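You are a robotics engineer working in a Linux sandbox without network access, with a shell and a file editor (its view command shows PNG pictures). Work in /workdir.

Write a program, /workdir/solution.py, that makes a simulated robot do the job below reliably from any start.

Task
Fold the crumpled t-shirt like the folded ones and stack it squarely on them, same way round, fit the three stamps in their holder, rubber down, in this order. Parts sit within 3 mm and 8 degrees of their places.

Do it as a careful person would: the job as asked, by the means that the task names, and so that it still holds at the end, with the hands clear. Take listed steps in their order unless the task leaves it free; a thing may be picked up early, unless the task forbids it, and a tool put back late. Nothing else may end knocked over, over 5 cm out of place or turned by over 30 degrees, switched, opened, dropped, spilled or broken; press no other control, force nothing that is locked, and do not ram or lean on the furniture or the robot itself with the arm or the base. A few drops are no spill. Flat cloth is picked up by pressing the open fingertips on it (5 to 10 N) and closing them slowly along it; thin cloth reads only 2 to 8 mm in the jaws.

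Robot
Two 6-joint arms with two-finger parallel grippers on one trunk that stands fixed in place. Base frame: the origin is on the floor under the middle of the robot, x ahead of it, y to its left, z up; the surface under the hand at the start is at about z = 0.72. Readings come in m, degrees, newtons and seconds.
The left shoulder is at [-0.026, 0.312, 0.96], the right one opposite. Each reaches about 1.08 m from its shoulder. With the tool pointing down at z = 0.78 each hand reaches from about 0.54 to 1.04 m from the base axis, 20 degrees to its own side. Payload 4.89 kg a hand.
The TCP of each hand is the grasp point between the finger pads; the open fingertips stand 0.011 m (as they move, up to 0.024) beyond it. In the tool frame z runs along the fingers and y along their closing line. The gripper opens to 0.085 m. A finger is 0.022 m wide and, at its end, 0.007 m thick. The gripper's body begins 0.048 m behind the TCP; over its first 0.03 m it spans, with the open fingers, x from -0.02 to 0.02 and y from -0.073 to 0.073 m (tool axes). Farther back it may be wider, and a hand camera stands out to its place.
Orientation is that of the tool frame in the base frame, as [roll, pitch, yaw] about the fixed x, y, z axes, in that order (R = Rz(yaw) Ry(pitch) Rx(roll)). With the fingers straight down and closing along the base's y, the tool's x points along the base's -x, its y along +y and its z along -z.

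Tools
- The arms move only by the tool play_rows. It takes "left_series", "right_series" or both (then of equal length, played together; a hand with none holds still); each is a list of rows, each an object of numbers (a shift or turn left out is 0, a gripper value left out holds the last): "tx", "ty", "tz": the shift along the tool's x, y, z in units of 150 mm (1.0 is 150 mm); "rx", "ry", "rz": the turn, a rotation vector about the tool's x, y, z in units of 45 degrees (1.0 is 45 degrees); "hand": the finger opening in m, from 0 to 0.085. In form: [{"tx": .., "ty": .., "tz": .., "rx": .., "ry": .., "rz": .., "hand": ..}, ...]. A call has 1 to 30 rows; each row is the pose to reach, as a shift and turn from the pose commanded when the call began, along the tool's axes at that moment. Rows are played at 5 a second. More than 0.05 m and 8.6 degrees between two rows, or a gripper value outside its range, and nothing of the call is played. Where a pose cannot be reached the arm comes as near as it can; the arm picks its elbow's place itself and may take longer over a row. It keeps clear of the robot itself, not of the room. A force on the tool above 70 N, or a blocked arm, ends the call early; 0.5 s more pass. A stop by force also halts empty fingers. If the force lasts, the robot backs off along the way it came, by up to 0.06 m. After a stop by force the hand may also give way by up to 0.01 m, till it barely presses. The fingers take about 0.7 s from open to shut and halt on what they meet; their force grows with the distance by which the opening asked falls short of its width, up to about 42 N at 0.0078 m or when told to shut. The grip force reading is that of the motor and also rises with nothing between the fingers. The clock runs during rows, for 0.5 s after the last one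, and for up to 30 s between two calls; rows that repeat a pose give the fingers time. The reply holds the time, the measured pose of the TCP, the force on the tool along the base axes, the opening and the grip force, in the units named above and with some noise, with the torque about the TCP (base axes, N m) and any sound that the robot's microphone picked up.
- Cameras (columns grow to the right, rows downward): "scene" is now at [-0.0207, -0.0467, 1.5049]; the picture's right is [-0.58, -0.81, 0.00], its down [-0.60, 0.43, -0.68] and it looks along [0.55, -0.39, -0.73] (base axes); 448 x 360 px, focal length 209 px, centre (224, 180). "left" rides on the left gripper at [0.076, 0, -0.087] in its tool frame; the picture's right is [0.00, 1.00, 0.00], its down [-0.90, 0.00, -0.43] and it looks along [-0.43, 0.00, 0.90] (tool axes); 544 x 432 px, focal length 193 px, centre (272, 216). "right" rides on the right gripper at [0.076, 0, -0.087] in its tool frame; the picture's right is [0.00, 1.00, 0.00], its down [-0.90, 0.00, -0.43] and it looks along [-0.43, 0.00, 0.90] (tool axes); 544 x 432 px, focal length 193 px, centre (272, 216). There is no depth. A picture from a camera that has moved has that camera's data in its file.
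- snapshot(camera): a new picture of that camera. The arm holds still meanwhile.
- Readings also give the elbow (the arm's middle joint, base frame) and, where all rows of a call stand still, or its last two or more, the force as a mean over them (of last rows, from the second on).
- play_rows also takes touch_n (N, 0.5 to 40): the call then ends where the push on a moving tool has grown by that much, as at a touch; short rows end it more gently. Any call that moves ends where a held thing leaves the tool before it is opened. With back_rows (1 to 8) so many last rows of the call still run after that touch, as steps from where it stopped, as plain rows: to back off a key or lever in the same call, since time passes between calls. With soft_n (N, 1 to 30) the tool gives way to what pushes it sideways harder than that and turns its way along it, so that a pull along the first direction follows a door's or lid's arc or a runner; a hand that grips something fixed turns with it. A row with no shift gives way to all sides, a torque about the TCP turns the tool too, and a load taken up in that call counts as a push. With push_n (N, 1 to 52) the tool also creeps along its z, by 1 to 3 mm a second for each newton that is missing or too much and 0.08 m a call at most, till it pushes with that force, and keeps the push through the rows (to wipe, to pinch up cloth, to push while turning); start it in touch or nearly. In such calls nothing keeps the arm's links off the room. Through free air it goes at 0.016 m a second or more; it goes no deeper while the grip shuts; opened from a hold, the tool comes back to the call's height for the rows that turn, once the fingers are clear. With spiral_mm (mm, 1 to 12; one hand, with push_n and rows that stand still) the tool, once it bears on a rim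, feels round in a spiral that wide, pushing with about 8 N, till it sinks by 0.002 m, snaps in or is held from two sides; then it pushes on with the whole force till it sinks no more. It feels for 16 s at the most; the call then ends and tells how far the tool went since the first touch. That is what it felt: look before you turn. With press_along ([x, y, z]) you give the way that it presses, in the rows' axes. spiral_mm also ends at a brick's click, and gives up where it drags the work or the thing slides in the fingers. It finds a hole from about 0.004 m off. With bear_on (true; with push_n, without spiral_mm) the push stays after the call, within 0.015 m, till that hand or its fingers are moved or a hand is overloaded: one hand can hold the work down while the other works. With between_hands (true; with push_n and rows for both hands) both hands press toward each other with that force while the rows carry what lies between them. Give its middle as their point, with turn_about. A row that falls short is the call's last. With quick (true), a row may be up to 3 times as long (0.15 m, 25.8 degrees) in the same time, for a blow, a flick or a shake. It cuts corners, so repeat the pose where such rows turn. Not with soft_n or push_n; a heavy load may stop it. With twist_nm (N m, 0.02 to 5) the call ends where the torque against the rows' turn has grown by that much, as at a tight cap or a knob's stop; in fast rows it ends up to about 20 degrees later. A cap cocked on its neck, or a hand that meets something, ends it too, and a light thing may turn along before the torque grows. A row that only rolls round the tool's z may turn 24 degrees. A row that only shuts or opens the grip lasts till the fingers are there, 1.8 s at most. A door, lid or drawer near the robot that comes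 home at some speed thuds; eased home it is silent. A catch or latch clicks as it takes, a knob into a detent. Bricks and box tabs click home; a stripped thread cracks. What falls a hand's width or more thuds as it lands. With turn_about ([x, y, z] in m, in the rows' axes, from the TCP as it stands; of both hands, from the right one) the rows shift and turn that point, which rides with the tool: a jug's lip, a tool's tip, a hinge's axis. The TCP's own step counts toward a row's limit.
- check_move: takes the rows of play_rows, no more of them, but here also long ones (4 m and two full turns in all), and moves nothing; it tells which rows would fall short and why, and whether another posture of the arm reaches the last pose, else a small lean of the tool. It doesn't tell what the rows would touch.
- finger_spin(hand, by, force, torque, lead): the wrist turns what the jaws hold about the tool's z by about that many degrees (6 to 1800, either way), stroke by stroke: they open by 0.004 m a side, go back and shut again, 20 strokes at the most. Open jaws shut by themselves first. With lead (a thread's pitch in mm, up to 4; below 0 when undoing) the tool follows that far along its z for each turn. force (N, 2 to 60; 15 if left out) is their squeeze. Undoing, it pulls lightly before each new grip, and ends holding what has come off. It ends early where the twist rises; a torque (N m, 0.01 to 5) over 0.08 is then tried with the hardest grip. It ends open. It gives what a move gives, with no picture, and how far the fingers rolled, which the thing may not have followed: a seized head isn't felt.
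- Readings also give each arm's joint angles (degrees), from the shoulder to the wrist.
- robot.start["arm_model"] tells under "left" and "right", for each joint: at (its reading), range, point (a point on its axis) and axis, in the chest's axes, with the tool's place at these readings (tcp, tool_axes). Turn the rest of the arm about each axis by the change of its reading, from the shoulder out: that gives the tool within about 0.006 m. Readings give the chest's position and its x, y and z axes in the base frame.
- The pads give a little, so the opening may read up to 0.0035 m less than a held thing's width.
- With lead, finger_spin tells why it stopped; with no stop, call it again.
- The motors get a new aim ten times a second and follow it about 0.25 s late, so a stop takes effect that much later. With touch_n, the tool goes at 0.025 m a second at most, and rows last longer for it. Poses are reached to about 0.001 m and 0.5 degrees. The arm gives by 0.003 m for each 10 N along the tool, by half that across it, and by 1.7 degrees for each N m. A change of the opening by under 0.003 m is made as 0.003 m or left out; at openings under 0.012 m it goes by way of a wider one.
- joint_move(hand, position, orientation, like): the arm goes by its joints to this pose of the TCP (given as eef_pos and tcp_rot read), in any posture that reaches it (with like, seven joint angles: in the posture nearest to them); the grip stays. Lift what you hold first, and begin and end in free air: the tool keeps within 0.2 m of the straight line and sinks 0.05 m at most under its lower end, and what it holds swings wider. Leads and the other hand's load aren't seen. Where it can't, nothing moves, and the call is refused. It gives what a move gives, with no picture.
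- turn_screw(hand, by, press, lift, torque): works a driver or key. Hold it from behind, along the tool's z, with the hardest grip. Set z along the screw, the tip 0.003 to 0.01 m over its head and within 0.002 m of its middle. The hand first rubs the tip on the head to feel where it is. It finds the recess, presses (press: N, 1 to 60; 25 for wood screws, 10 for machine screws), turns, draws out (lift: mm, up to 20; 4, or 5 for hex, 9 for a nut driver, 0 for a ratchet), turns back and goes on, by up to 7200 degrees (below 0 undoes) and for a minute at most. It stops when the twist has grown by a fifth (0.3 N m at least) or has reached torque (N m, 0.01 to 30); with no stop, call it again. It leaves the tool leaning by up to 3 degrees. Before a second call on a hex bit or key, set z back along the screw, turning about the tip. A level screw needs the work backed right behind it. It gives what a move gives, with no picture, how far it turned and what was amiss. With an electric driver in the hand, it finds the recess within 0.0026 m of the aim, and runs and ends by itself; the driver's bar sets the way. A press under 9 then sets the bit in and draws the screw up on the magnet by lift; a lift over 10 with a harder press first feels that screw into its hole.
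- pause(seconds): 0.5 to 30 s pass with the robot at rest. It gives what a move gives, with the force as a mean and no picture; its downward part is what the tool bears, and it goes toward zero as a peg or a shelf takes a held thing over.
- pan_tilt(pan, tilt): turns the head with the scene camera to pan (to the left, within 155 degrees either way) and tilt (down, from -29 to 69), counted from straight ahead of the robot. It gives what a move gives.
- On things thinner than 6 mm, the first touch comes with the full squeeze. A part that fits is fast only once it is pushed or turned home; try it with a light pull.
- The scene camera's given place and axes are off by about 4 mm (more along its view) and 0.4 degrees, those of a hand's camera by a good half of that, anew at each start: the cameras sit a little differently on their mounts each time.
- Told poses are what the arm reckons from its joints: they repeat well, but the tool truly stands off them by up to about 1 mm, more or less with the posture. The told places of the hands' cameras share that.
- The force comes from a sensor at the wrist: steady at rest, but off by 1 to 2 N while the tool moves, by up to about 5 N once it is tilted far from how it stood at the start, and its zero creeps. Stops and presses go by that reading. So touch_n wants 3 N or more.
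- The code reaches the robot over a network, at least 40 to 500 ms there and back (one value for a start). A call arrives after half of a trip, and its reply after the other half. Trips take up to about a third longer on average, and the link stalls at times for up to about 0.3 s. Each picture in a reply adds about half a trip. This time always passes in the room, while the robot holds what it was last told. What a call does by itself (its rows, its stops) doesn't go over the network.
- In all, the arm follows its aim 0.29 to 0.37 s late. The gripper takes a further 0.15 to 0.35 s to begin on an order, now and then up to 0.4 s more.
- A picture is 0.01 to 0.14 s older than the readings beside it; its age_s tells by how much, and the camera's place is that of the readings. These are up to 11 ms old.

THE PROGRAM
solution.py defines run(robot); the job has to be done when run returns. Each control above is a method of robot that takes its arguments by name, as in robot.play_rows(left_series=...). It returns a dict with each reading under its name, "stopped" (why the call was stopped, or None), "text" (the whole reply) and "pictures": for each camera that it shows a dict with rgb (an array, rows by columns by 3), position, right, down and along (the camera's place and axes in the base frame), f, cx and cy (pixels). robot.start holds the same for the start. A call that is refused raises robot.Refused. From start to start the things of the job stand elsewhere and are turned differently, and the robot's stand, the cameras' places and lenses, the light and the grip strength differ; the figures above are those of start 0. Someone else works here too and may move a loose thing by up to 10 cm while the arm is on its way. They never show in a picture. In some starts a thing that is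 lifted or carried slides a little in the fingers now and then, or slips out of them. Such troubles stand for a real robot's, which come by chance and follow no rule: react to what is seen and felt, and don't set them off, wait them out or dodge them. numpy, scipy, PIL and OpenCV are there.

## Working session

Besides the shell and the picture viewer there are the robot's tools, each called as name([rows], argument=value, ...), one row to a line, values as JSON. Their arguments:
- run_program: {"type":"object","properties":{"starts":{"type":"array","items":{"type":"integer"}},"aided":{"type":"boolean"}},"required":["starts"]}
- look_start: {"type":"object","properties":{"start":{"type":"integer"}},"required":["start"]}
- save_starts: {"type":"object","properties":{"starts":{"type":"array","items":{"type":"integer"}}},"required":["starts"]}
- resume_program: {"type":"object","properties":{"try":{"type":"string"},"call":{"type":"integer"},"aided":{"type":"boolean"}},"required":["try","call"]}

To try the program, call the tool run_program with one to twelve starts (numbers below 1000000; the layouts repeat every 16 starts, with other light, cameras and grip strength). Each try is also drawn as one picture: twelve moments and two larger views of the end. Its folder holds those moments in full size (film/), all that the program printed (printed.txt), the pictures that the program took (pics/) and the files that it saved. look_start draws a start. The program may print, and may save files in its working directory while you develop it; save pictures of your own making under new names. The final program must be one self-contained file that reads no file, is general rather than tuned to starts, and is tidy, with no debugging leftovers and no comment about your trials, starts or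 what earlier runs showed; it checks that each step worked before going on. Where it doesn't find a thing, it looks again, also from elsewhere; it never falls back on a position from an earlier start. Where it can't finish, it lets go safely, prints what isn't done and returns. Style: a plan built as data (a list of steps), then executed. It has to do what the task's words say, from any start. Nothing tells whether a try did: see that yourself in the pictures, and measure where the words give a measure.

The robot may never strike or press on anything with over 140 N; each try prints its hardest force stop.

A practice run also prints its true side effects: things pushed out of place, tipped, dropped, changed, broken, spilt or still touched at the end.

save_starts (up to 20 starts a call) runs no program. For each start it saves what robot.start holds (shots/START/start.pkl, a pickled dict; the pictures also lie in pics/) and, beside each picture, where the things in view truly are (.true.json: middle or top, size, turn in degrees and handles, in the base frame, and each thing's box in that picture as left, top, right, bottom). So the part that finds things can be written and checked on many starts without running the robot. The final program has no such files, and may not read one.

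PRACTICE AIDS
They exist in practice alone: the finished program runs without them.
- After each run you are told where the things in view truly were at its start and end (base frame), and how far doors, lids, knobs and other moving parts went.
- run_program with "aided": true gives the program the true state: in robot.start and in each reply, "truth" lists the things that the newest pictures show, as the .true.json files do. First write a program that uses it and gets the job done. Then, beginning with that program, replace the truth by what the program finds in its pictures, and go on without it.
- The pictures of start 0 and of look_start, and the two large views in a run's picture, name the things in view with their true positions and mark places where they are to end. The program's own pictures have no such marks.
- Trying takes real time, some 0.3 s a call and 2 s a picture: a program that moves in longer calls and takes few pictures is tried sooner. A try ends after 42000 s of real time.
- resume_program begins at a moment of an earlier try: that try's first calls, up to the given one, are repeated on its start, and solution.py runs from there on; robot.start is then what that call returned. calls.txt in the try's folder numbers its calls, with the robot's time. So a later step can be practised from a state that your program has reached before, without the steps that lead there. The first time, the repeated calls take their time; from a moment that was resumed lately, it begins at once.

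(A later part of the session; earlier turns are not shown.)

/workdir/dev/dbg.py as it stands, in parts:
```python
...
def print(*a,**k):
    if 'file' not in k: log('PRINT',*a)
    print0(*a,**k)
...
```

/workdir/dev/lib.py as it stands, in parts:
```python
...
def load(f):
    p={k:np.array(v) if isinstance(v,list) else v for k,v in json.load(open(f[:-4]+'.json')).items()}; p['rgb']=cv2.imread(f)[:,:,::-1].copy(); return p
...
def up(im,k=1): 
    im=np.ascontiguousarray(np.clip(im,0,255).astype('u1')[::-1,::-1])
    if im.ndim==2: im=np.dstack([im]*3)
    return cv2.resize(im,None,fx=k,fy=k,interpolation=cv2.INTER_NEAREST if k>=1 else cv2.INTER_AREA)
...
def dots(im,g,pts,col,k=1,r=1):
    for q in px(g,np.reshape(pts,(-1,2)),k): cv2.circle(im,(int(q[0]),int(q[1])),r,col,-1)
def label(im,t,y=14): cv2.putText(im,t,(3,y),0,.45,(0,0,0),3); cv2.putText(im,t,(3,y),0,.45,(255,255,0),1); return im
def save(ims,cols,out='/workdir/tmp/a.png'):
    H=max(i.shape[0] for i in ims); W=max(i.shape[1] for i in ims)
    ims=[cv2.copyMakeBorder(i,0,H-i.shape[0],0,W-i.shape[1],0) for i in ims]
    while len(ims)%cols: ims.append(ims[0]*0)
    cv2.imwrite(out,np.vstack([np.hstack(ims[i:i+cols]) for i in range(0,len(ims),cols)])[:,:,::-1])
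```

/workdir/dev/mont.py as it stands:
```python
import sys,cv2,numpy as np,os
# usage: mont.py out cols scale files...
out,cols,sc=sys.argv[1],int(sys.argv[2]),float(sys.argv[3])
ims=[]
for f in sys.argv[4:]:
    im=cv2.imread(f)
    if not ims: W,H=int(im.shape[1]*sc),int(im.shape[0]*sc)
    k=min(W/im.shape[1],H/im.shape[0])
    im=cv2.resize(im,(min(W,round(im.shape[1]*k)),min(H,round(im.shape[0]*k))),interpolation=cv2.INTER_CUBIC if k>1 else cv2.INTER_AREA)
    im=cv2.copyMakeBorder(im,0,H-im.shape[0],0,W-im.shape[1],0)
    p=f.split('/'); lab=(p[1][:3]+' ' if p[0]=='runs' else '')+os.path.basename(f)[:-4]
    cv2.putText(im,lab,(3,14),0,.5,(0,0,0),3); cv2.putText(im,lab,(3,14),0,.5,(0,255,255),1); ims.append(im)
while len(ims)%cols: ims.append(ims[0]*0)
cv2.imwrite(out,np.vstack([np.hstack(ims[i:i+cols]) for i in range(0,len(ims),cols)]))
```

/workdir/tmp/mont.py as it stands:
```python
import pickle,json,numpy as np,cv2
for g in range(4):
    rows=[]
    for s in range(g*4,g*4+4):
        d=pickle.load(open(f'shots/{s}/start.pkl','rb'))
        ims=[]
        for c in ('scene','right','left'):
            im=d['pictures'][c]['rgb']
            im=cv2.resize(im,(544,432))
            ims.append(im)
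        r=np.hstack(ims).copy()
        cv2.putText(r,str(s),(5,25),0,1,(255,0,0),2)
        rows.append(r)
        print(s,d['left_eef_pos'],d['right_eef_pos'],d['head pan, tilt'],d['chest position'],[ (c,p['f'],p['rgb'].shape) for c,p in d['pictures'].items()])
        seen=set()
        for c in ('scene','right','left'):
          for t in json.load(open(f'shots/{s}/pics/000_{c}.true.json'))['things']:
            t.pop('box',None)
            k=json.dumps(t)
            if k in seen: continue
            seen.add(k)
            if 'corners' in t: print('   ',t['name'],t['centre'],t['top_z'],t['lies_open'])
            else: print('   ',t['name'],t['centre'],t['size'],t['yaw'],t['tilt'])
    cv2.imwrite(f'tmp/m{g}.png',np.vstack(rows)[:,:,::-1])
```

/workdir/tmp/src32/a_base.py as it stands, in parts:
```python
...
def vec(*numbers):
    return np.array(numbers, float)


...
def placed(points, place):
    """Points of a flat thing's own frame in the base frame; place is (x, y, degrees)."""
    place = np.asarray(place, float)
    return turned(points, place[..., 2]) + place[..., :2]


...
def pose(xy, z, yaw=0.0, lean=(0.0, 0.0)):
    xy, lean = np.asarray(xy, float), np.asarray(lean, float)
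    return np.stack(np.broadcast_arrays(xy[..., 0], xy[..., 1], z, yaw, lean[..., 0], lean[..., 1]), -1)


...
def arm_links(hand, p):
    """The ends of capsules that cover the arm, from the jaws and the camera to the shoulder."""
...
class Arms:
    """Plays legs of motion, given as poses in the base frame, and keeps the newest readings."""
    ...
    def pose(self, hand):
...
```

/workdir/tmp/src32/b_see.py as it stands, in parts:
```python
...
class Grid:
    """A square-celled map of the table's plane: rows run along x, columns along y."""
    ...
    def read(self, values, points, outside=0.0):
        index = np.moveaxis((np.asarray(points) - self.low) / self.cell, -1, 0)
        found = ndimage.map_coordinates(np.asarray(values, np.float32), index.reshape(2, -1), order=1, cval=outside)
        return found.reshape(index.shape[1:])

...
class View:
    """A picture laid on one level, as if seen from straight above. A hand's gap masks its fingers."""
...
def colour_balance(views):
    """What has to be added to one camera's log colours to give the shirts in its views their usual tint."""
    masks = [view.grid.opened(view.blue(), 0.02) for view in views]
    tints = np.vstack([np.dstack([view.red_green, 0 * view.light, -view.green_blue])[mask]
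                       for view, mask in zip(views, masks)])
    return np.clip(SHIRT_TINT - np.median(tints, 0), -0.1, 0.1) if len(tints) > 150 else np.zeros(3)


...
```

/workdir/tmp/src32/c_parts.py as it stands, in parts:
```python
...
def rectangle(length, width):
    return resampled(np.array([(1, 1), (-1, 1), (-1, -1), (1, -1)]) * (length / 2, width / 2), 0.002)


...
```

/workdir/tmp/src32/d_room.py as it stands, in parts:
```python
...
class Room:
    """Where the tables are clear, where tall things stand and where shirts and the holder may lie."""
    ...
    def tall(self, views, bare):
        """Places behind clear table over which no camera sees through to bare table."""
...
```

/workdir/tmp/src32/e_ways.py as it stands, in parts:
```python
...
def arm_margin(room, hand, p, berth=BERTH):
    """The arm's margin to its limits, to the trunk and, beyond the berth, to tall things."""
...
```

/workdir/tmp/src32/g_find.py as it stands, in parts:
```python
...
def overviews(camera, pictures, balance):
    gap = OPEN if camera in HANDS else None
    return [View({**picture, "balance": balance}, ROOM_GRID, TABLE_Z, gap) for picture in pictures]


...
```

```bash
cd /workdir; cat > dev/tall.py <<'E'
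exec(open('/workdir/dev/lib.py').read())
import re
def room_of(run,s):
    d=f'/workdir/runs/{run:03d}_start{s}'; ov={}
    for f in sorted(glob.glob(d+'/s*_survey.png')): ov.setdefault(os.path.basename(f).split('_')[1],[]).append(load(f))
    bal={c:colour_balance(overviews(c,p,0)) for c,p in ov.items()}
    return Room([v for c,p in ov.items() for v in overviews(c,p,bal[c])])
def leaflet(L):
    for f in glob.glob(f'/workdir/shots/{L}/pics/*.true.json'):
        j=json.load(open(f)); j=j if isinstance(j,list) else j.get('things')
        for t in j:
            if 'leaflet' in t['name']: return t
if __name__=='__main__':
  ims=[]
  for run,s,n in ((32,170,79),(32,174,79),(32,175,79),(28,121,79),(27,95,79)):
    room=room_of(run,s); t=leaflet(s%16); f=glob.glob(f'/workdir/runs/{run:03d}_start{s}/s{n:03d}*png')[0]; j=load(f)['joints'][1]
    A=Arms.__new__(Arms); A.readings={'right_eef_pos':j[:3],'right_tcp_rot':j[3:]}; p=A.pose('right'); L=arm_links('right',p)
    print(s,t['centre'],t['size'],p,'margin',arm_margin(room,'right',p)); print(L[2:7].reshape(-1,6).round(3))
    g=room.grid; im=up(np.dstack([room.table*120+(room.tall_distance<=0)*120,room.table*120,room.table*120]),3)
    dots(im,g,placed(rectangle(*t['size'][:2])[0],(*t['centre'][:2],t['yaw'])),(255,255,0),3,0)
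    for a,b in L: dots(im,g,np.linspace(a[:2],b[:2],20),(0,255,255),3,1)
    ims.append(label(np.ascontiguousarray(im[:,300:800]),str(s)))
  save(ims,3)
E
python dev/tall.py
```

```text
170 [0.591, -0.28, 0.853] [0.42, 0.193, 0.265] [ 0.5285  0.1395  0.7447 85.3971 -3.2974  0.1651] margin 0.011180555641651156
[[ 0.534  0.139  0.835  0.545  0.139  1.026]
 [ 0.542  0.139  0.986  0.464  0.076  0.991]
 [ 0.464  0.076  0.991  0.548 -0.028  0.991]
 [ 0.548 -0.028  0.991  0.311 -0.219  1.238]
 [ 0.311 -0.219  1.238  0.211 -0.094  1.238]]
174 [0.641, -0.33, 0.853] [0.42, 0.193, 0.265] [ 0.572   0.0844  0.7472 90.2916 -3.1984 -0.3164] margin 0.005318260014057162
[[ 0.577  0.085  0.837  0.588  0.086  1.029]
 [ 0.586  0.086  0.989  0.502  0.031  0.994]
 [ 0.502  0.031  0.994  0.576 -0.081  0.994]
 [ 0.576 -0.081  0.994  0.324 -0.247  1.245]
 [ 0.324 -0.247  1.245  0.236 -0.113  1.245]]
175 [0.641, -0.33, 0.853] [0.42, 0.193, 0.265] [  0.6268   0.0674   0.7467  95.1058  -1.9527 -11.4242] margin 0.003483609846422214
[[ 0.63   0.085  0.835  0.636  0.123  1.023]
 [ 0.635  0.115  0.984  0.552  0.061  0.998]
 [ 0.552  0.061  0.998  0.625 -0.051  0.998]
 [ 0.625 -0.051  0.998  0.349 -0.232  1.209]
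 [ 0.349 -0.232  1.209  0.261 -0.098  1.209]]
121 [0.641, -0.23, 0.853] [0.42, 0.193, 0.265] [  0.5335   0.1341   0.747  -83.5364  -1.7815 -12.2848] margin 0.01144018602371216
[[ 0.536  0.153  0.835  0.542  0.194  1.022]
 [ 0.541  0.186  0.983  0.467  0.12   1.   ]
 [ 0.467  0.12   1.     0.556  0.02   1.   ]
 [ 0.556  0.02   1.     0.313 -0.196  1.218]
 [ 0.313 -0.196  1.218  0.206 -0.076  1.218]]
95 [0.641, -0.33, 0.853] [0.42, 0.193, 0.265] [ 0.5882  0.1123  0.7471 90.7    -3.0998 -0.0379] margin 0.011062448391696523
[[ 0.593  0.112  0.837  0.603  0.112  1.029]
 [ 0.601  0.112  0.989  0.519  0.056  0.993]
 [ 0.519  0.056  0.993  0.594 -0.055  0.993]
 [ 0.594 -0.055  0.993  0.334 -0.233  1.226]
 [ 0.334 -0.233  1.226  0.244 -0.101  1.226]]
```

View /workdir/tmp/a.png

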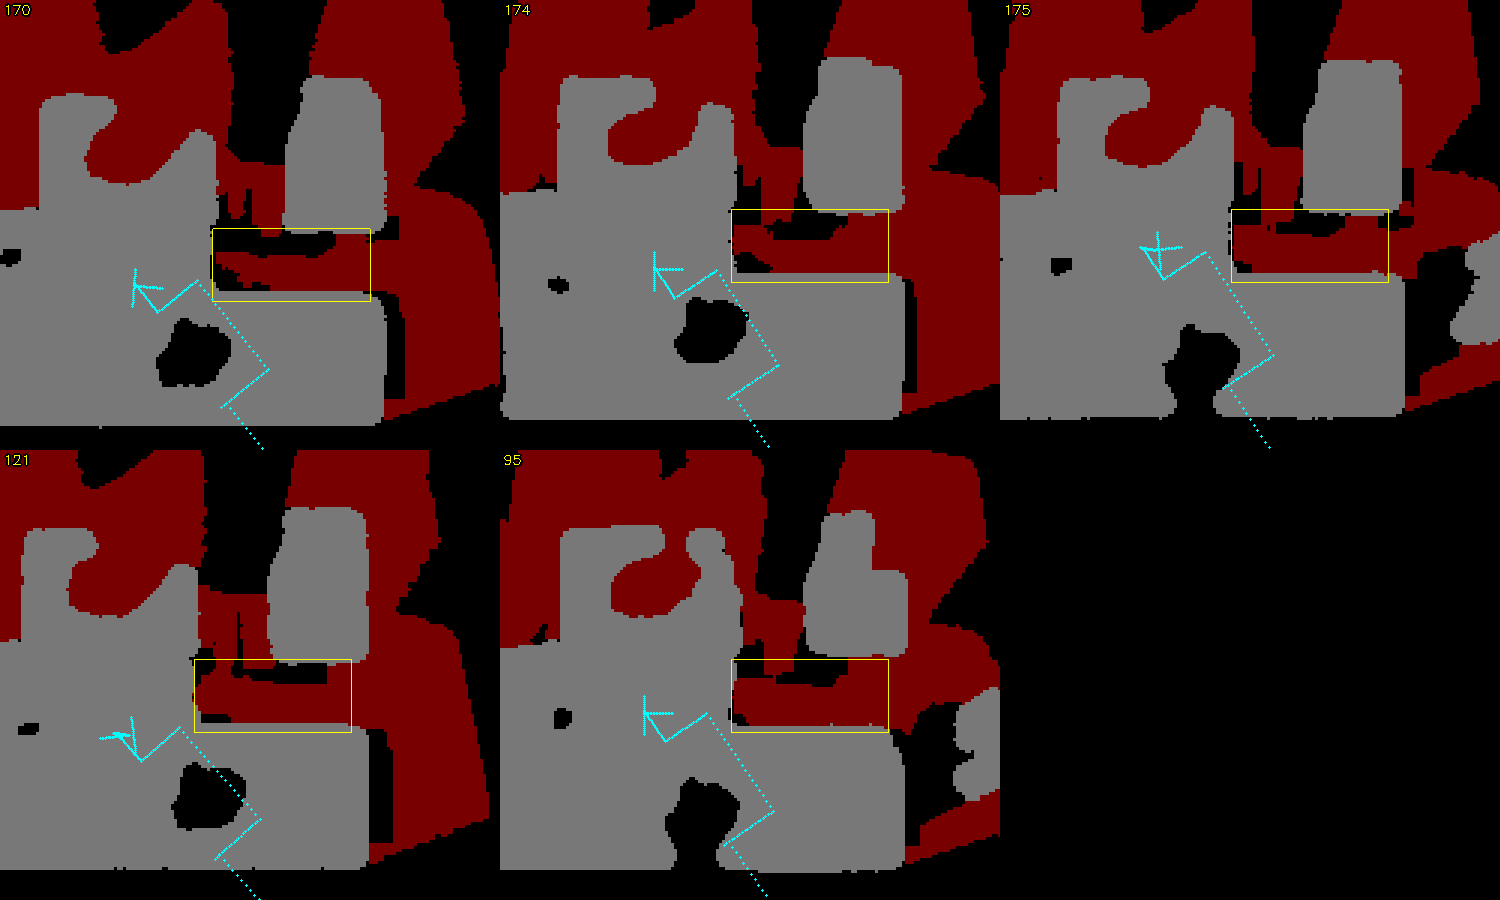

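```bash
cd /workdir; ls runs/032_start170/film runs/032_start174/film; python dev/mont.py tmp/b.png 2 2 runs/032_start170/film/07*.png runs/032_start170/film/08*.png runs/032_start170/film/06*.png runs/032_start170/s005*.png; python - <<'E'
import pickle,pprint
s=pickle.load(open('/workdir/shots/10/start.pkl','rb'))
pprint.pprint(s['arm_model']['right'],width=200)
E
```

```text
runs/032_start170/film:
00_0s.png
01_12s.png
02_60s.png
03_77s.png
04_126s.png
05_181s.png
06_223s.png
07_267s.png
08_317s.png
09_376s.png
10_441s.png
11_513s.png

runs/032_start174/film:
00_0s.png
01_13s.png
02_60s.png
03_77s.png
04_125s.png
05_182s.png
06_223s.png
07_267s.png
08_327s.png
09_387s.png
10_453s.png
11_511s.png
{'at': [30.67, 25.54, 0.0, 80.28, 105.93, 90.11, 30.68],
 'axis': [[0.0, 0.0, 1.0], [-0.5101, 0.8601, 0.0], [0.0, 0.0, 0.0], [-0.5101, 0.8601, 0.0], [0.5101, -0.8601, 0.0], [-0.8601, -0.5101, -0.0019], [0.0026, -0.0006, -1.0]],
 'point': [[0.06, -0.42, 0.0], [-0.0104, -0.3013, 0.0], [-0.0104, -0.3013, 0.0], [0.2141, -0.3205, 0.3835], [0.5384, -0.1281, 0.2766], [0.4737, -0.0189, 0.2766], [0.5599, 0.0321, 0.1768]],
 'range': [[-170.0, 170.0], [-95.0, 112.0], [0.0, 0.0], [2.0, 164.0], [-66.0, 273.0], [-170.0, 170.0], [-175.0, 175.0]],
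 'slides': [False, False, False, False, False, False, False],
 'tcp': [0.5603, 0.032, 0.0347],
 'tool_axes': [[-1.0, 0.0002, -0.0026], [0.0002, 1.0, -0.0006], [0.0026, -0.0006, -1.0]]}
```

View /workdir/tmp/b.png

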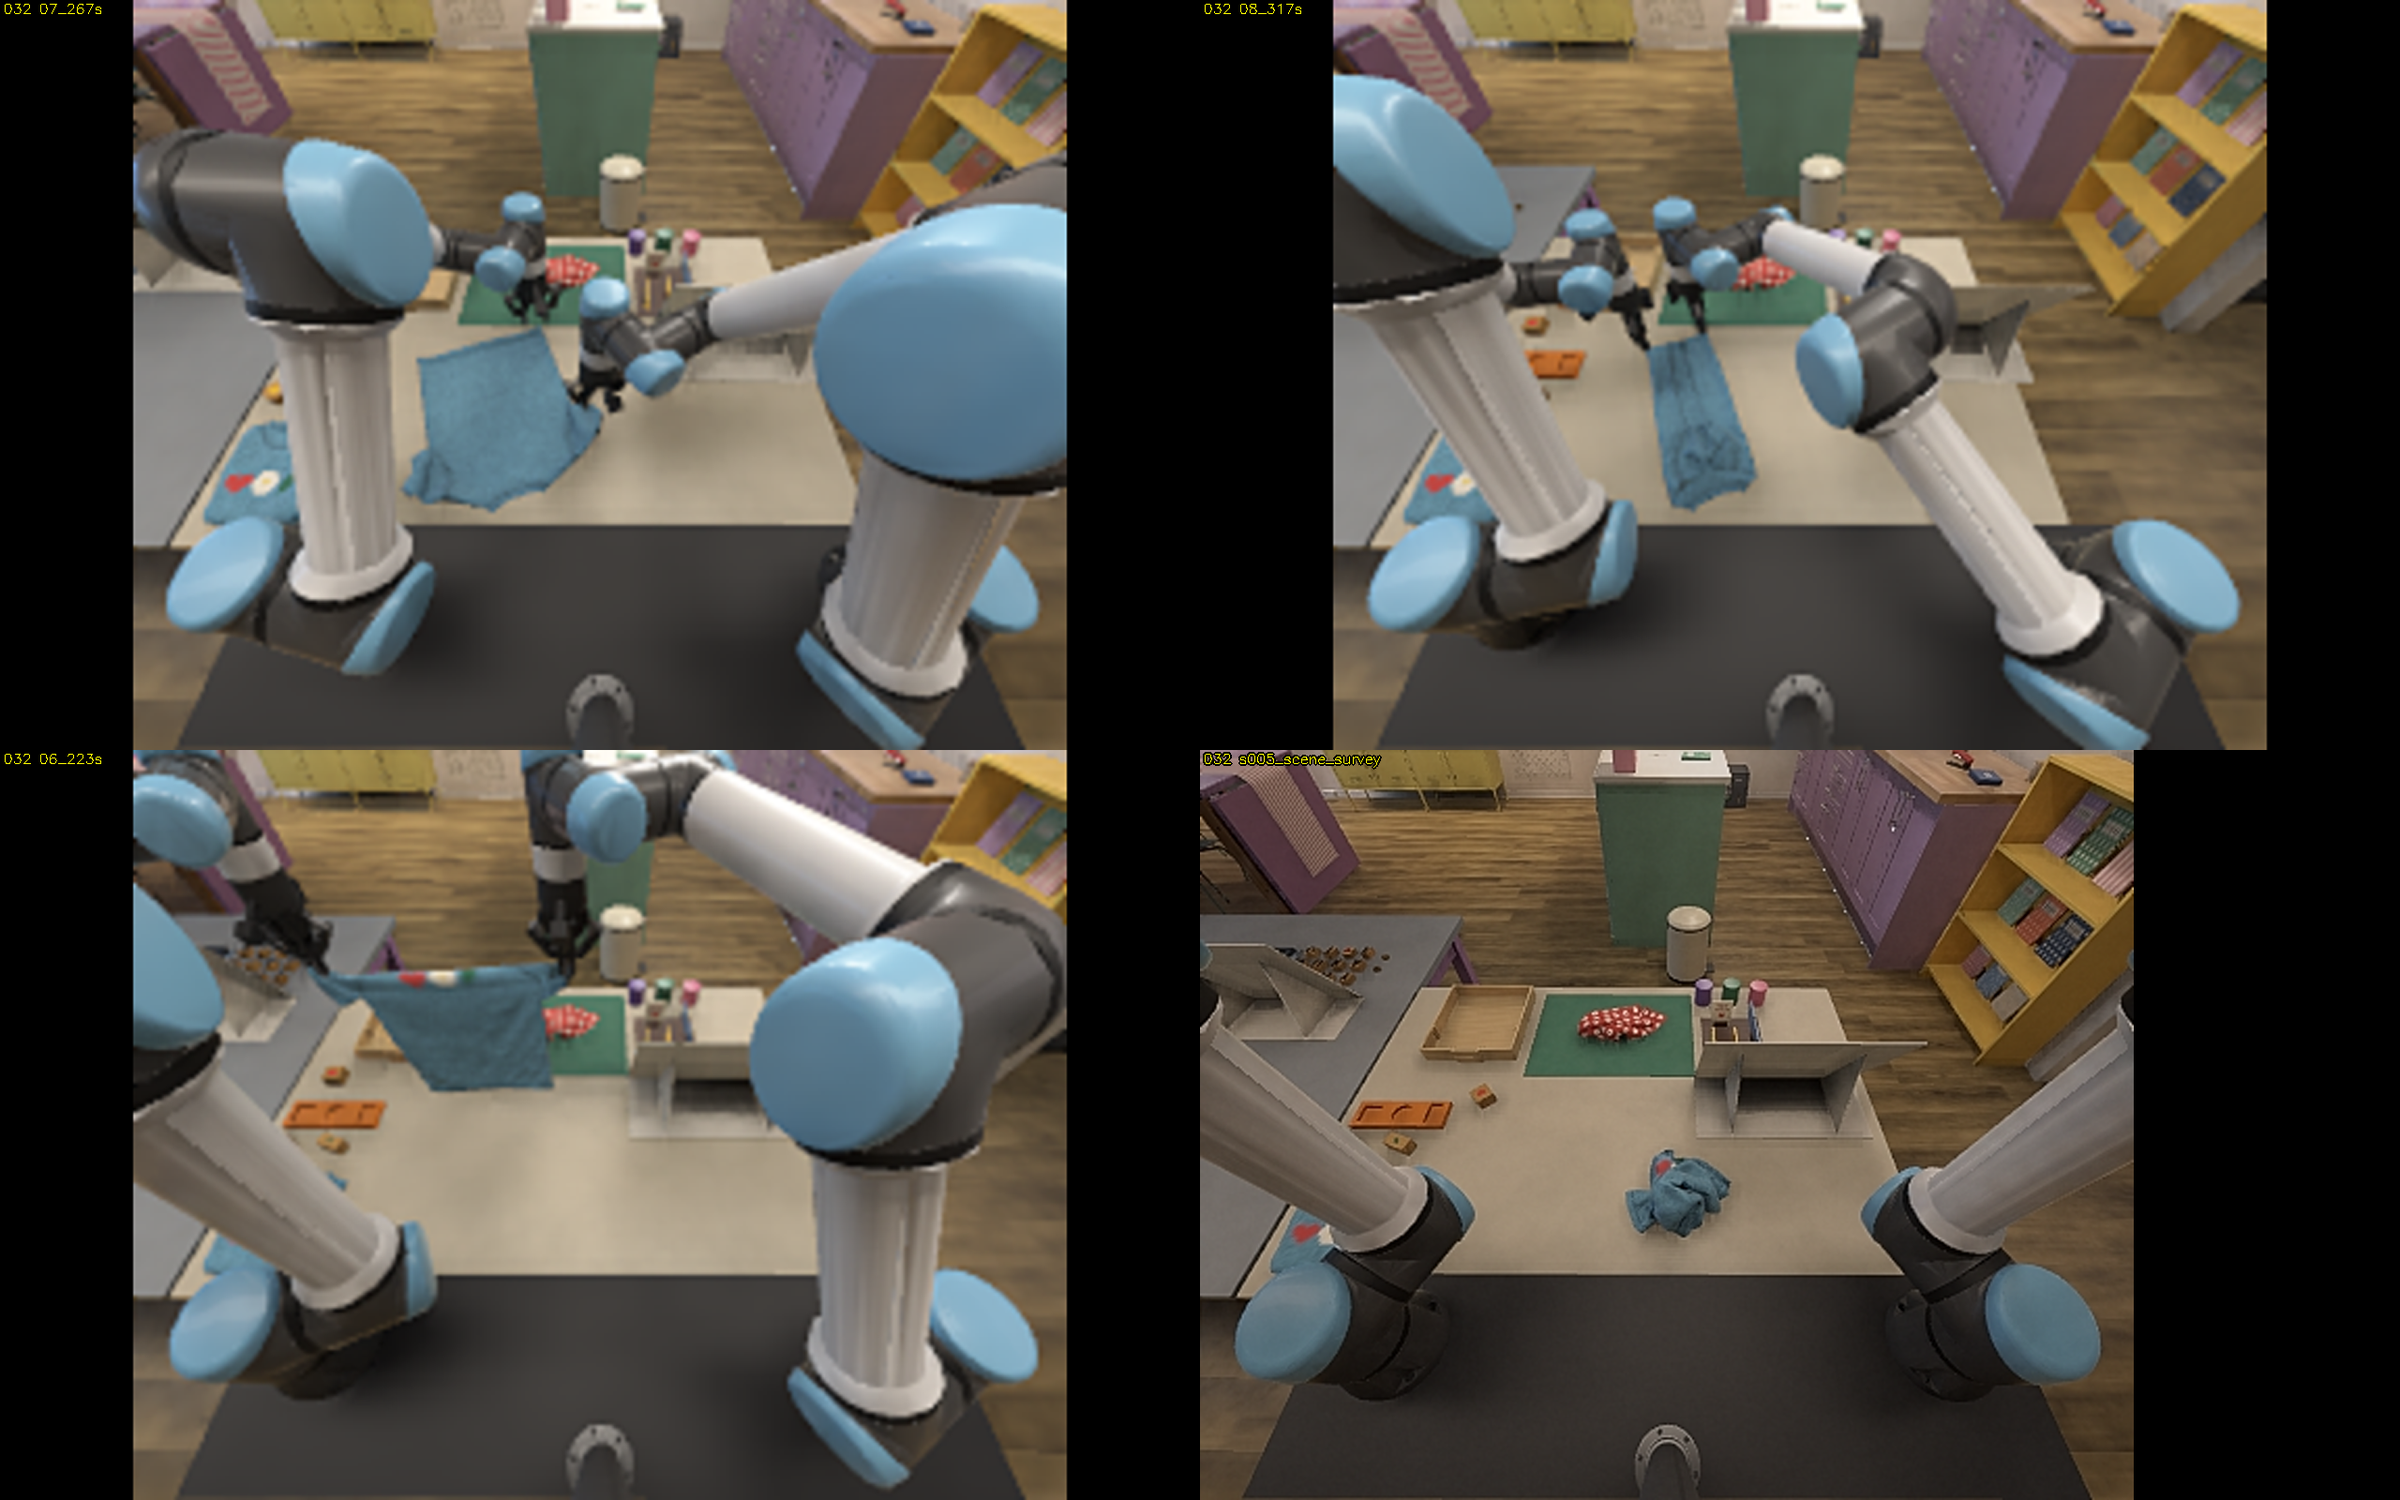

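```bash
cd /workdir; cat > dev/tall2.py <<'E'
exec(open('/workdir/dev/tall.py').read().split("if __name__")[0])
ims=[]
for s in (170,174,169):
  t=leaflet(s%16)
  for f in sorted(glob.glob(f'/workdir/runs/032_start{s}/s*_survey.png')):
    if 'left' in f and '010' not in f and '013' not in f: continue
    p=load(f); g=Grid(vec(*t['centre'][:2])+(-.15,.05),vec(*t['centre'][:2])+(.15,.35),.001)
    v=View(p,g,.985); im=up(v.rgb); dots(im,g,placed(rectangle(*t['size'][:2])[0],(*t['centre'][:2],t['yaw'])),(255,255,0),1,0); dots(im,g,vec(*t['centre'][:2])+(0,.21),(255,0,0),1,2)
    ims.append(label(im,'%d %s'%(s,os.path.basename(f)[:10])))
save(ims,7)
E
python dev/tall2.py
```

```text
(no output)
```

View /workdir/tmp/a.png

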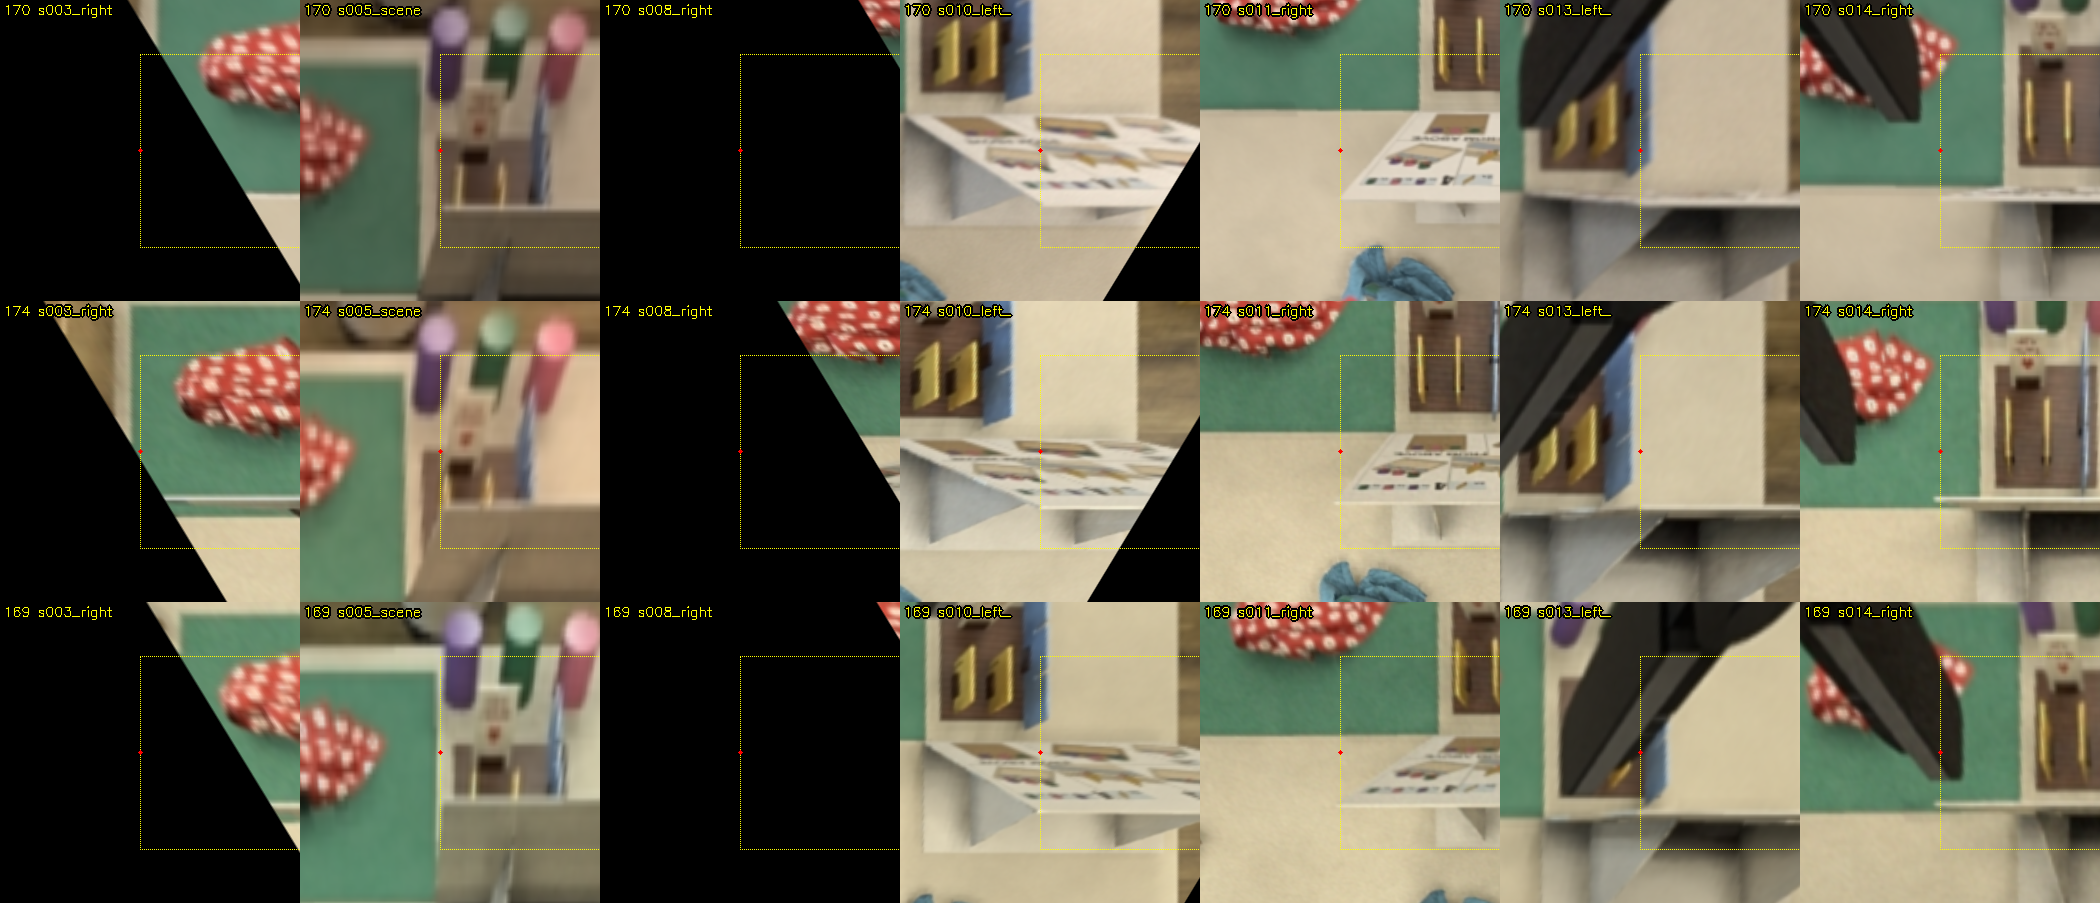

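```bash
cd /workdir; n=$(grep -n "slipped out" runs/032_start163/log.txt | head -1 | cut -d: -f1); sed -n "$((n-12)),$((n+42))p" runs/032_start163/log.txt | cut -c1-250; for s in 160 170 174; do echo == $s; grep -B7 -A3 "PRINT fit" runs/032_start$s/log.txt | grep -v hardest | cut -c1-220; done
```

```text
122 snap left find_stamp-look_closely
  # find_stamp agreed_place [0.5672, -0.0672, 0.0131] from [[0.5653, -0.0673, 0.0097], [0.569, -0.0672, 0.0166]] cpu 0.0
  # stamp_way lowest_path [ 0.567 -0.067] [ 0.586 -0.136] [ 0.654 -0.154] 0.747 {'square': [array([ 0.657, -0.077])], 'round': [array([ 0.567, -0.07 ])], 'oblong': [array([ 0.571, -0.224])]} cpu 0.0
  # stamp_way best_way 0.092 lfar@3.0:92,lself@2.0:158 {'left': ([0.57, -0.07, 0.76, -29.99], [0.65, -0.15, 0.76, -29.83, 0.0, 0.0])} cpu 0.4
123 grip_stamp left=10 right=10 real 8 t 333.2  l [0.5666, -0.0677, 0.8022] F[-0.8, -0.5, 0.9] g0.0624/0.1 r [0.0202, -0.77, 1.1998] F[0.2, -0.3, 0.4] g0.0/24.1
124 snap left move_stamp-grip_stamp
125 grip_stamp left=3 real 4 t 334.9  l [0.5667, -0.0669, 0.779] F[-0.8, -0.7, 0.6] g0.0624/0.1
126 grip_stamp left=5 touch=7 real 4 t 336.8  l [0.5677, -0.067, 0.7572] F[-0.1, -0.7, 0.6] g0.0624/0.0
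127 grip_stamp left=1 real 4 t 338.4  l [0.5676, -0.067, 0.7573] F[-0.4, -0.7, 1.0] g0.0484/29.6
128 carry left=7 real 7 t 340.9  l [0.6535, -0.1561, 0.7805] F[-2.5, -3.4, 1.6] g0.0389/1.9
129 touch_down left=10 touch=5 real 3 t 341.9 STOP 1 (left hand): the held thing left the tool l [0.6532, -0.1562, 0.7813] F[-0.7, -1.1, 0.0] g0.0384/0.1
130 carry left=6 real 5 t 344.0  l [0.5669, -0.0678, 0.8036] F[-0.6, -1.2, 0.1] g0.0384/0.0
PRINT fit the round stamp: it slipped out of the fingers
131 release left=5 real 5 t 346.4  l [0.5674, -0.0678, 0.8929] F[-0.8, -0.9, -0.3] g0.0583/0.1
132 look left=3 right=3 real 4 t 347.9  l [0.5672, -0.069, 1.0026] F[-0.2, -1.0, 0.4] g0.0852/0.0 r [0.02, -0.7699, 1.2001] F[0.4, -0.5, 0.4] g0.0/25.1
133 snap left find_stamp-look
134 look_closely left=15 right=15 real 9 t 352.4  l [0.02, 0.7705, 1.1967] F[-0.6, -0.3, 0.0] g0.0852/0.1 r [0.6558, -0.2327, 0.8648] F[0.8, -0.5, -0.1] g0.0852/0.1
135 snap right find_stamp-look_closely
136 look_closely left=12 right=12 real 6 t 355.8  l [0.0195, 0.7699, 1.2001] F[-0.3, -1.0, 0.0] g0.0852/0.0 r [0.6593, -0.0817, 0.8671] F[0.0, -0.6, 0.7] g0.0852/0.1
137 snap right find_stamp-look_closely
  # find_stamp agreed_place [0.6564, -0.1559, 0.0093] from [[0.6553, -0.1543, 0.0117], [0.6575, -0.1575, 0.0069]] cpu 0.0
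  # stamp_way lowest_path [ 0.656 -0.156] [ 0.654 -0.248] [ 0.652 -0.34 ] 0.747 {'square': [array([ 0.657, -0.077])], 'round': [array([ 0.659, -0.158])], 'oblong': [array([ 0.571, -0.223])]} cpu 0.0
  # stamp_way best_way 0.099 rtall@1.5:99,rroll@3.0:225 {'right': ([0.66, -0.16, 0.77, 45.01], [0.65, -0.34, 0.76, 45.17, 0.0, 0.0])} cpu 0.3
138 grip_stamp left=6 right=6 real 5 t 358.7  l [0.0198, 0.7698, 1.2001] F[-0.7, -0.9, -0.2] g0.0852/0.1 r [0.6563, -0.1562, 0.8181] F[0.7, -0.3, 0.6] g0.0624/0.0
139 snap right move_stamp-grip_stamp
140 grip_stamp right=3 real 3 t 360.4  r [0.6562, -0.1562, 0.7951] F[0.8, -0.7, 0.5] g0.0624/0.1
141 grip_stamp right=5 touch=7 real 4 t 362.3  r [0.6564, -0.1562, 0.7737] F[0.9, -0.5, 0.7] g0.0624/0.0
142 grip_stamp right=1 real 3 t 363.9  r [0.6563, -0.1562, 0.7738] F[0.0, -0.4, 0.8] g0.048/28.8
143 carry right=8 real 4 t 365.6 STOP 6 (right hand): the held thing left the tool r [0.6555, -0.2407, 0.7914] F[0.3, 0.6, 2.9] g0.0384/0.0
PRINT fit the round stamp: a move ended early (stopped in row 6 (right hand): the held thing left the tool; the commanded pose is now the measured one)
144 release right=5 real 6 t 368.2  r [0.6554, -0.2384, 0.8805] F[-0.2, -0.9, -0.3] g0.0583/0.0
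145 look left=16 right=16 real 9 t 372.5  l [0.6584, -0.1589, 1.0031] F[-0.3, -0.8, 0.4] g0.0852/0.2 r [0.0202, -0.7695, 1.2015] F[0.6, -0.4, 0.1] g0.0583/0.0
146 snap left find_stamp-look
147 look_closely left=16 right=16 real 9 t 377.0  l [0.0197, 0.7711, 1.1952] F[-0.5, -0.9, 0.4] g0.0852/0.2 r [0.6606, -0.3101, 0.867] F[0.0, -0.6, 0.7] g0.0852/0.0
148 snap right find_stamp-look_closely
149 look_closely left=12 right=12 real 7 t 380.5  l [0.0203, 0.7696, 1.2008] F[-0.6, -0.9, 0.1] g0.0852/0.1 r [0.6602, -0.1596, 0.8672] F[-0.1, -0.2, 0.2] g0.0852/0.1
150 snap right find_stamp-look_closely
  # find_stamp agreed_place [0.6597, -0.2278, -0.2663] from [[0.6583, -0.2258, -0.2603], [0.6611, -0.2297, -0.2723]] cpu 0.0
  # stamp_way lowest_path [ 0.66  -0.228] [ 0.656 -0.284] [ 0.652 -0.34 ] 0.747 {'square': [array([ 0.654, -0.074])], 'round': [array([ 0.661, -0.235])], 'oblong': [array([ 0.569, -0.222])]} cpu 0.0
  # stamp_way best_way 0.113 rtall@0.0:113,rself@1.0:272 {'right': ([0.66, -0.23, 0.77, -0.27], [0.65, -0.34, 0.76, 0.17, 0.0, 0.0])} cpu 0.2
151 grip_stamp left=8 right=8 real 7 t 383.7  l [0.0202, 0.7707, 1.1996] F[-0.2, -0.8, -0.2] g0.0852/0.1 r [0.6602, -0.2276, 0.818] F[0.3, -0.5, 0.9] g0.0624/0.2
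152 snap right move_stamp-grip_stamp
153 grip_stamp right=3 real 4 t 385.4  r [0.6596, -0.2273, 0.7952] F[-0.1, -0.4, 0.8] g0.0624/0.0
154 grip_stamp right=5 touch=7 real 4 t 387.3  r [0.6595, -0.2282, 0.773] F[0.5, -0.7, 0.0] g0.0624/0.0
155 grip_stamp right=1 real 4 t 388.7  r [0.66, -0.2274, 0.7736] F[0.9, 2.8, 1.7] g0.0516/34.0
PRINT fit the round stamp: the fingers do not hold the round stamp squarely
156 let_go right=2 real 5 t 389.9  r [0.6602, -0.2286, 0.7791] F[0.7, -0.1, -0.8] g0.0516/33.6
157 release right=5 real 8 t 392.5  r [0.6598, -0.2283, 0.869] F[1.1, -0.5, 0.2] g0.072/0.0
158 look left=3 right=3 real 3 t 394.0  l [0.0198, 0.7698, 1.1996] F[-0.2, -1.3, 0.3] g0.0852/0.1 r [0.6606, -0.2344, 1.002] F[0.6, -0.6, -0.5] g0.0852/0.0
159 snap right find_stamp-look
160 look_closely left=6 right=6 real 5 t 396.4  l [0.0198, 0.7705, 1.2005] F[-0.2, -0.3, 0.1] g0.0852/0.0 r [0.6604, -0.1559, 0.8666] F[0.9, -0.8, 1.1] g0.0852/0.1
161 snap right find_stamp-look_closely
162 look_closely left=12 right=12 real 8 t 399.9  l [0.02, 0.7696, 1.2006] F[-0.7, -0.4, 0.3] g0.0852/0.1 r [0.6619, -0.308, 0.8668] F[0.0, -0.8, 0.7] g0.0852/0.0
163 snap right find_stamp-look_closely
  # find_stamp agreed_place [0.6593, -0.2277, -0.2551] from [[0.6608, -0.2295, -0.2726], [0.6578, -0.2258, -0.2376]] cpu 0.0
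== 160
  # stamp_way best_way 0.105 rnear@0.0:105,rtall@5.0:139 {'right': ([0.44, -0.35, 0.76, -9.72], [0.65, -0.08, 0.76, -0.01, 0.0, 0.0])} cpu 0.2
113 grip_stamp left=9 right=9 real 11 t 354.3  l [0.02, 0.7698, 1.2004] F[0.2, -0.5, 0.4] g0.0853/0.2 r [0.4438, -0.3496, 0.8029] F[0.2, -0.9, 0.4] g0.0583/0.1
114 snap right move_stamp-grip_stamp
115 grip_stamp right=3 real 5 t 356.9  r [0.4447, -0.3495, 0.7792] F[0.1, -0.7, 0.6] g0.0583/0.0
116 grip_stamp right=5 touch=7 real 5 t 359.2  r [0.4446, -0.3494, 0.7582] F[0.7, -0.5, 0.4] g0.0583/0.0
117 grip_stamp right=1 real 6 t 361.3  r [0.4445, -0.3494, 0.7583] F[0.5, -0.5, 0.7] g0.044/19.2
118 carry right=14 real 8 t 363.5 STOP 5 (right hand): the held thing left the tool r [0.5103, -0.3264, 0.8047] F[0.1, -1.0, 0.5] g0.0344/0.1
PRINT fit the square stamp: a move ended early (stopped in row 5 (right hand): the held thing left the tool; the commanded pose is now the measured one)
119 release right=5 real 7 t 366.3  r [0.51, -0.3263, 0.8946] F[-0.1, -1.7, -0.6] g0.0542/0.1
120 look left=3 right=3 real 7 t 369.1  l [0.0201, 0.7698, 1.2005] F[-0.5, -0.8, 0.8] g0.0853/0.0 r [0.4424, -0.357, 1.0027] F[0.3, -0.2, -0.2] g0.0853/0.0
121 snap right find_stamp-look
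== 170
150 carry left=5 real 9 t 415.6  l [0.6752, 0.6941, 0.8014] F[-0.1, 0.5, -1.0] g0.044/22.4
151 touch_down left=18 touch=5 real 9 t 418.6 STOP 12 (left hand): touch l [0.6752, 0.6931, 0.7753] F[-0.1, 1.0, 0.8] g0.044/22.7
152 release left=5 real 9 t 421.8  l [0.6761, 0.6931, 0.865] F[-0.3, 0.5, -0.5] g0.0581/0.0
PRINT fit the square stamp: the stamp has shifted in the fingers
153 look left=3 right=3 real 4 t 423.2  l [0.6761, 0.692, 1.0025] F[-0.1, 0.8, -0.8] g0.0853/0.0 r [0.0201, -0.7696, 1.1999] F[-0.1, -0.8, 0.4] g0.0324/0.1
154 snap left find_stamp-look
== 174
  # stamp_way lowest_path [0.52  0.607] [0.537 0.538] [0.604 0.52 ] 0.747 {'square': [array([0.609, 0.678])], 'round': [array([0.608, 0.596])], 'oblong': [array([0.52 , 0.608])]} cpu 0.0
  # stamp_way best_way 0.118 ltall@5.0:118,lnear@2.0:214 {'left': ([0.52, 0.61, 0.76, 9.67], [0.6, 0.52, 0.76, -0.13, 0.0, 0.0])} cpu 0.1
185 grip_stamp left=9 right=9 real 7 t 471.6  l [0.5198, 0.6069, 0.8037] F[-0.3, -0.4, 1.0] g0.0439/0.1 r [0.0201, -0.7696, 1.1999] F[-0.5, -0.1, -0.3] g0.032/0.1
186 snap left move_stamp-grip_stamp
187 grip_stamp left=3 real 4 t 473.2  l [0.5201, 0.6071, 0.7818] F[-0.2, -0.4, 1.2] g0.0439/0.1
188 grip_stamp left=5 touch=7 real 5 t 475.2  l [0.5195, 0.6066, 0.7589] F[-0.1, 0.0, 1.3] g0.0439/0.0
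189 grip_stamp left=1 real 3 t 476.6  l [0.5196, 0.6066, 0.7589] F[0.1, -0.2, 1.3] g0.02/0.1
PRINT fit the oblong stamp: the fingers do not hold the oblong stamp squarely
190 release left=5 real 6 t 479.1  l [0.5195, 0.6065, 0.8492] F[-0.9, -0.2, -0.1] g0.04/0.0
191 look left=3 right=3 real 5 t 481.3  l [0.52, 0.6075, 1.0017] F[-0.5, -0.2, 0.8] g0.0851/0.1 r [0.0194, -0.7703, 1.2005] F[-0.7, -0.5, 0.3] g0.0317/0.1
192 snap left find_stamp-look
```

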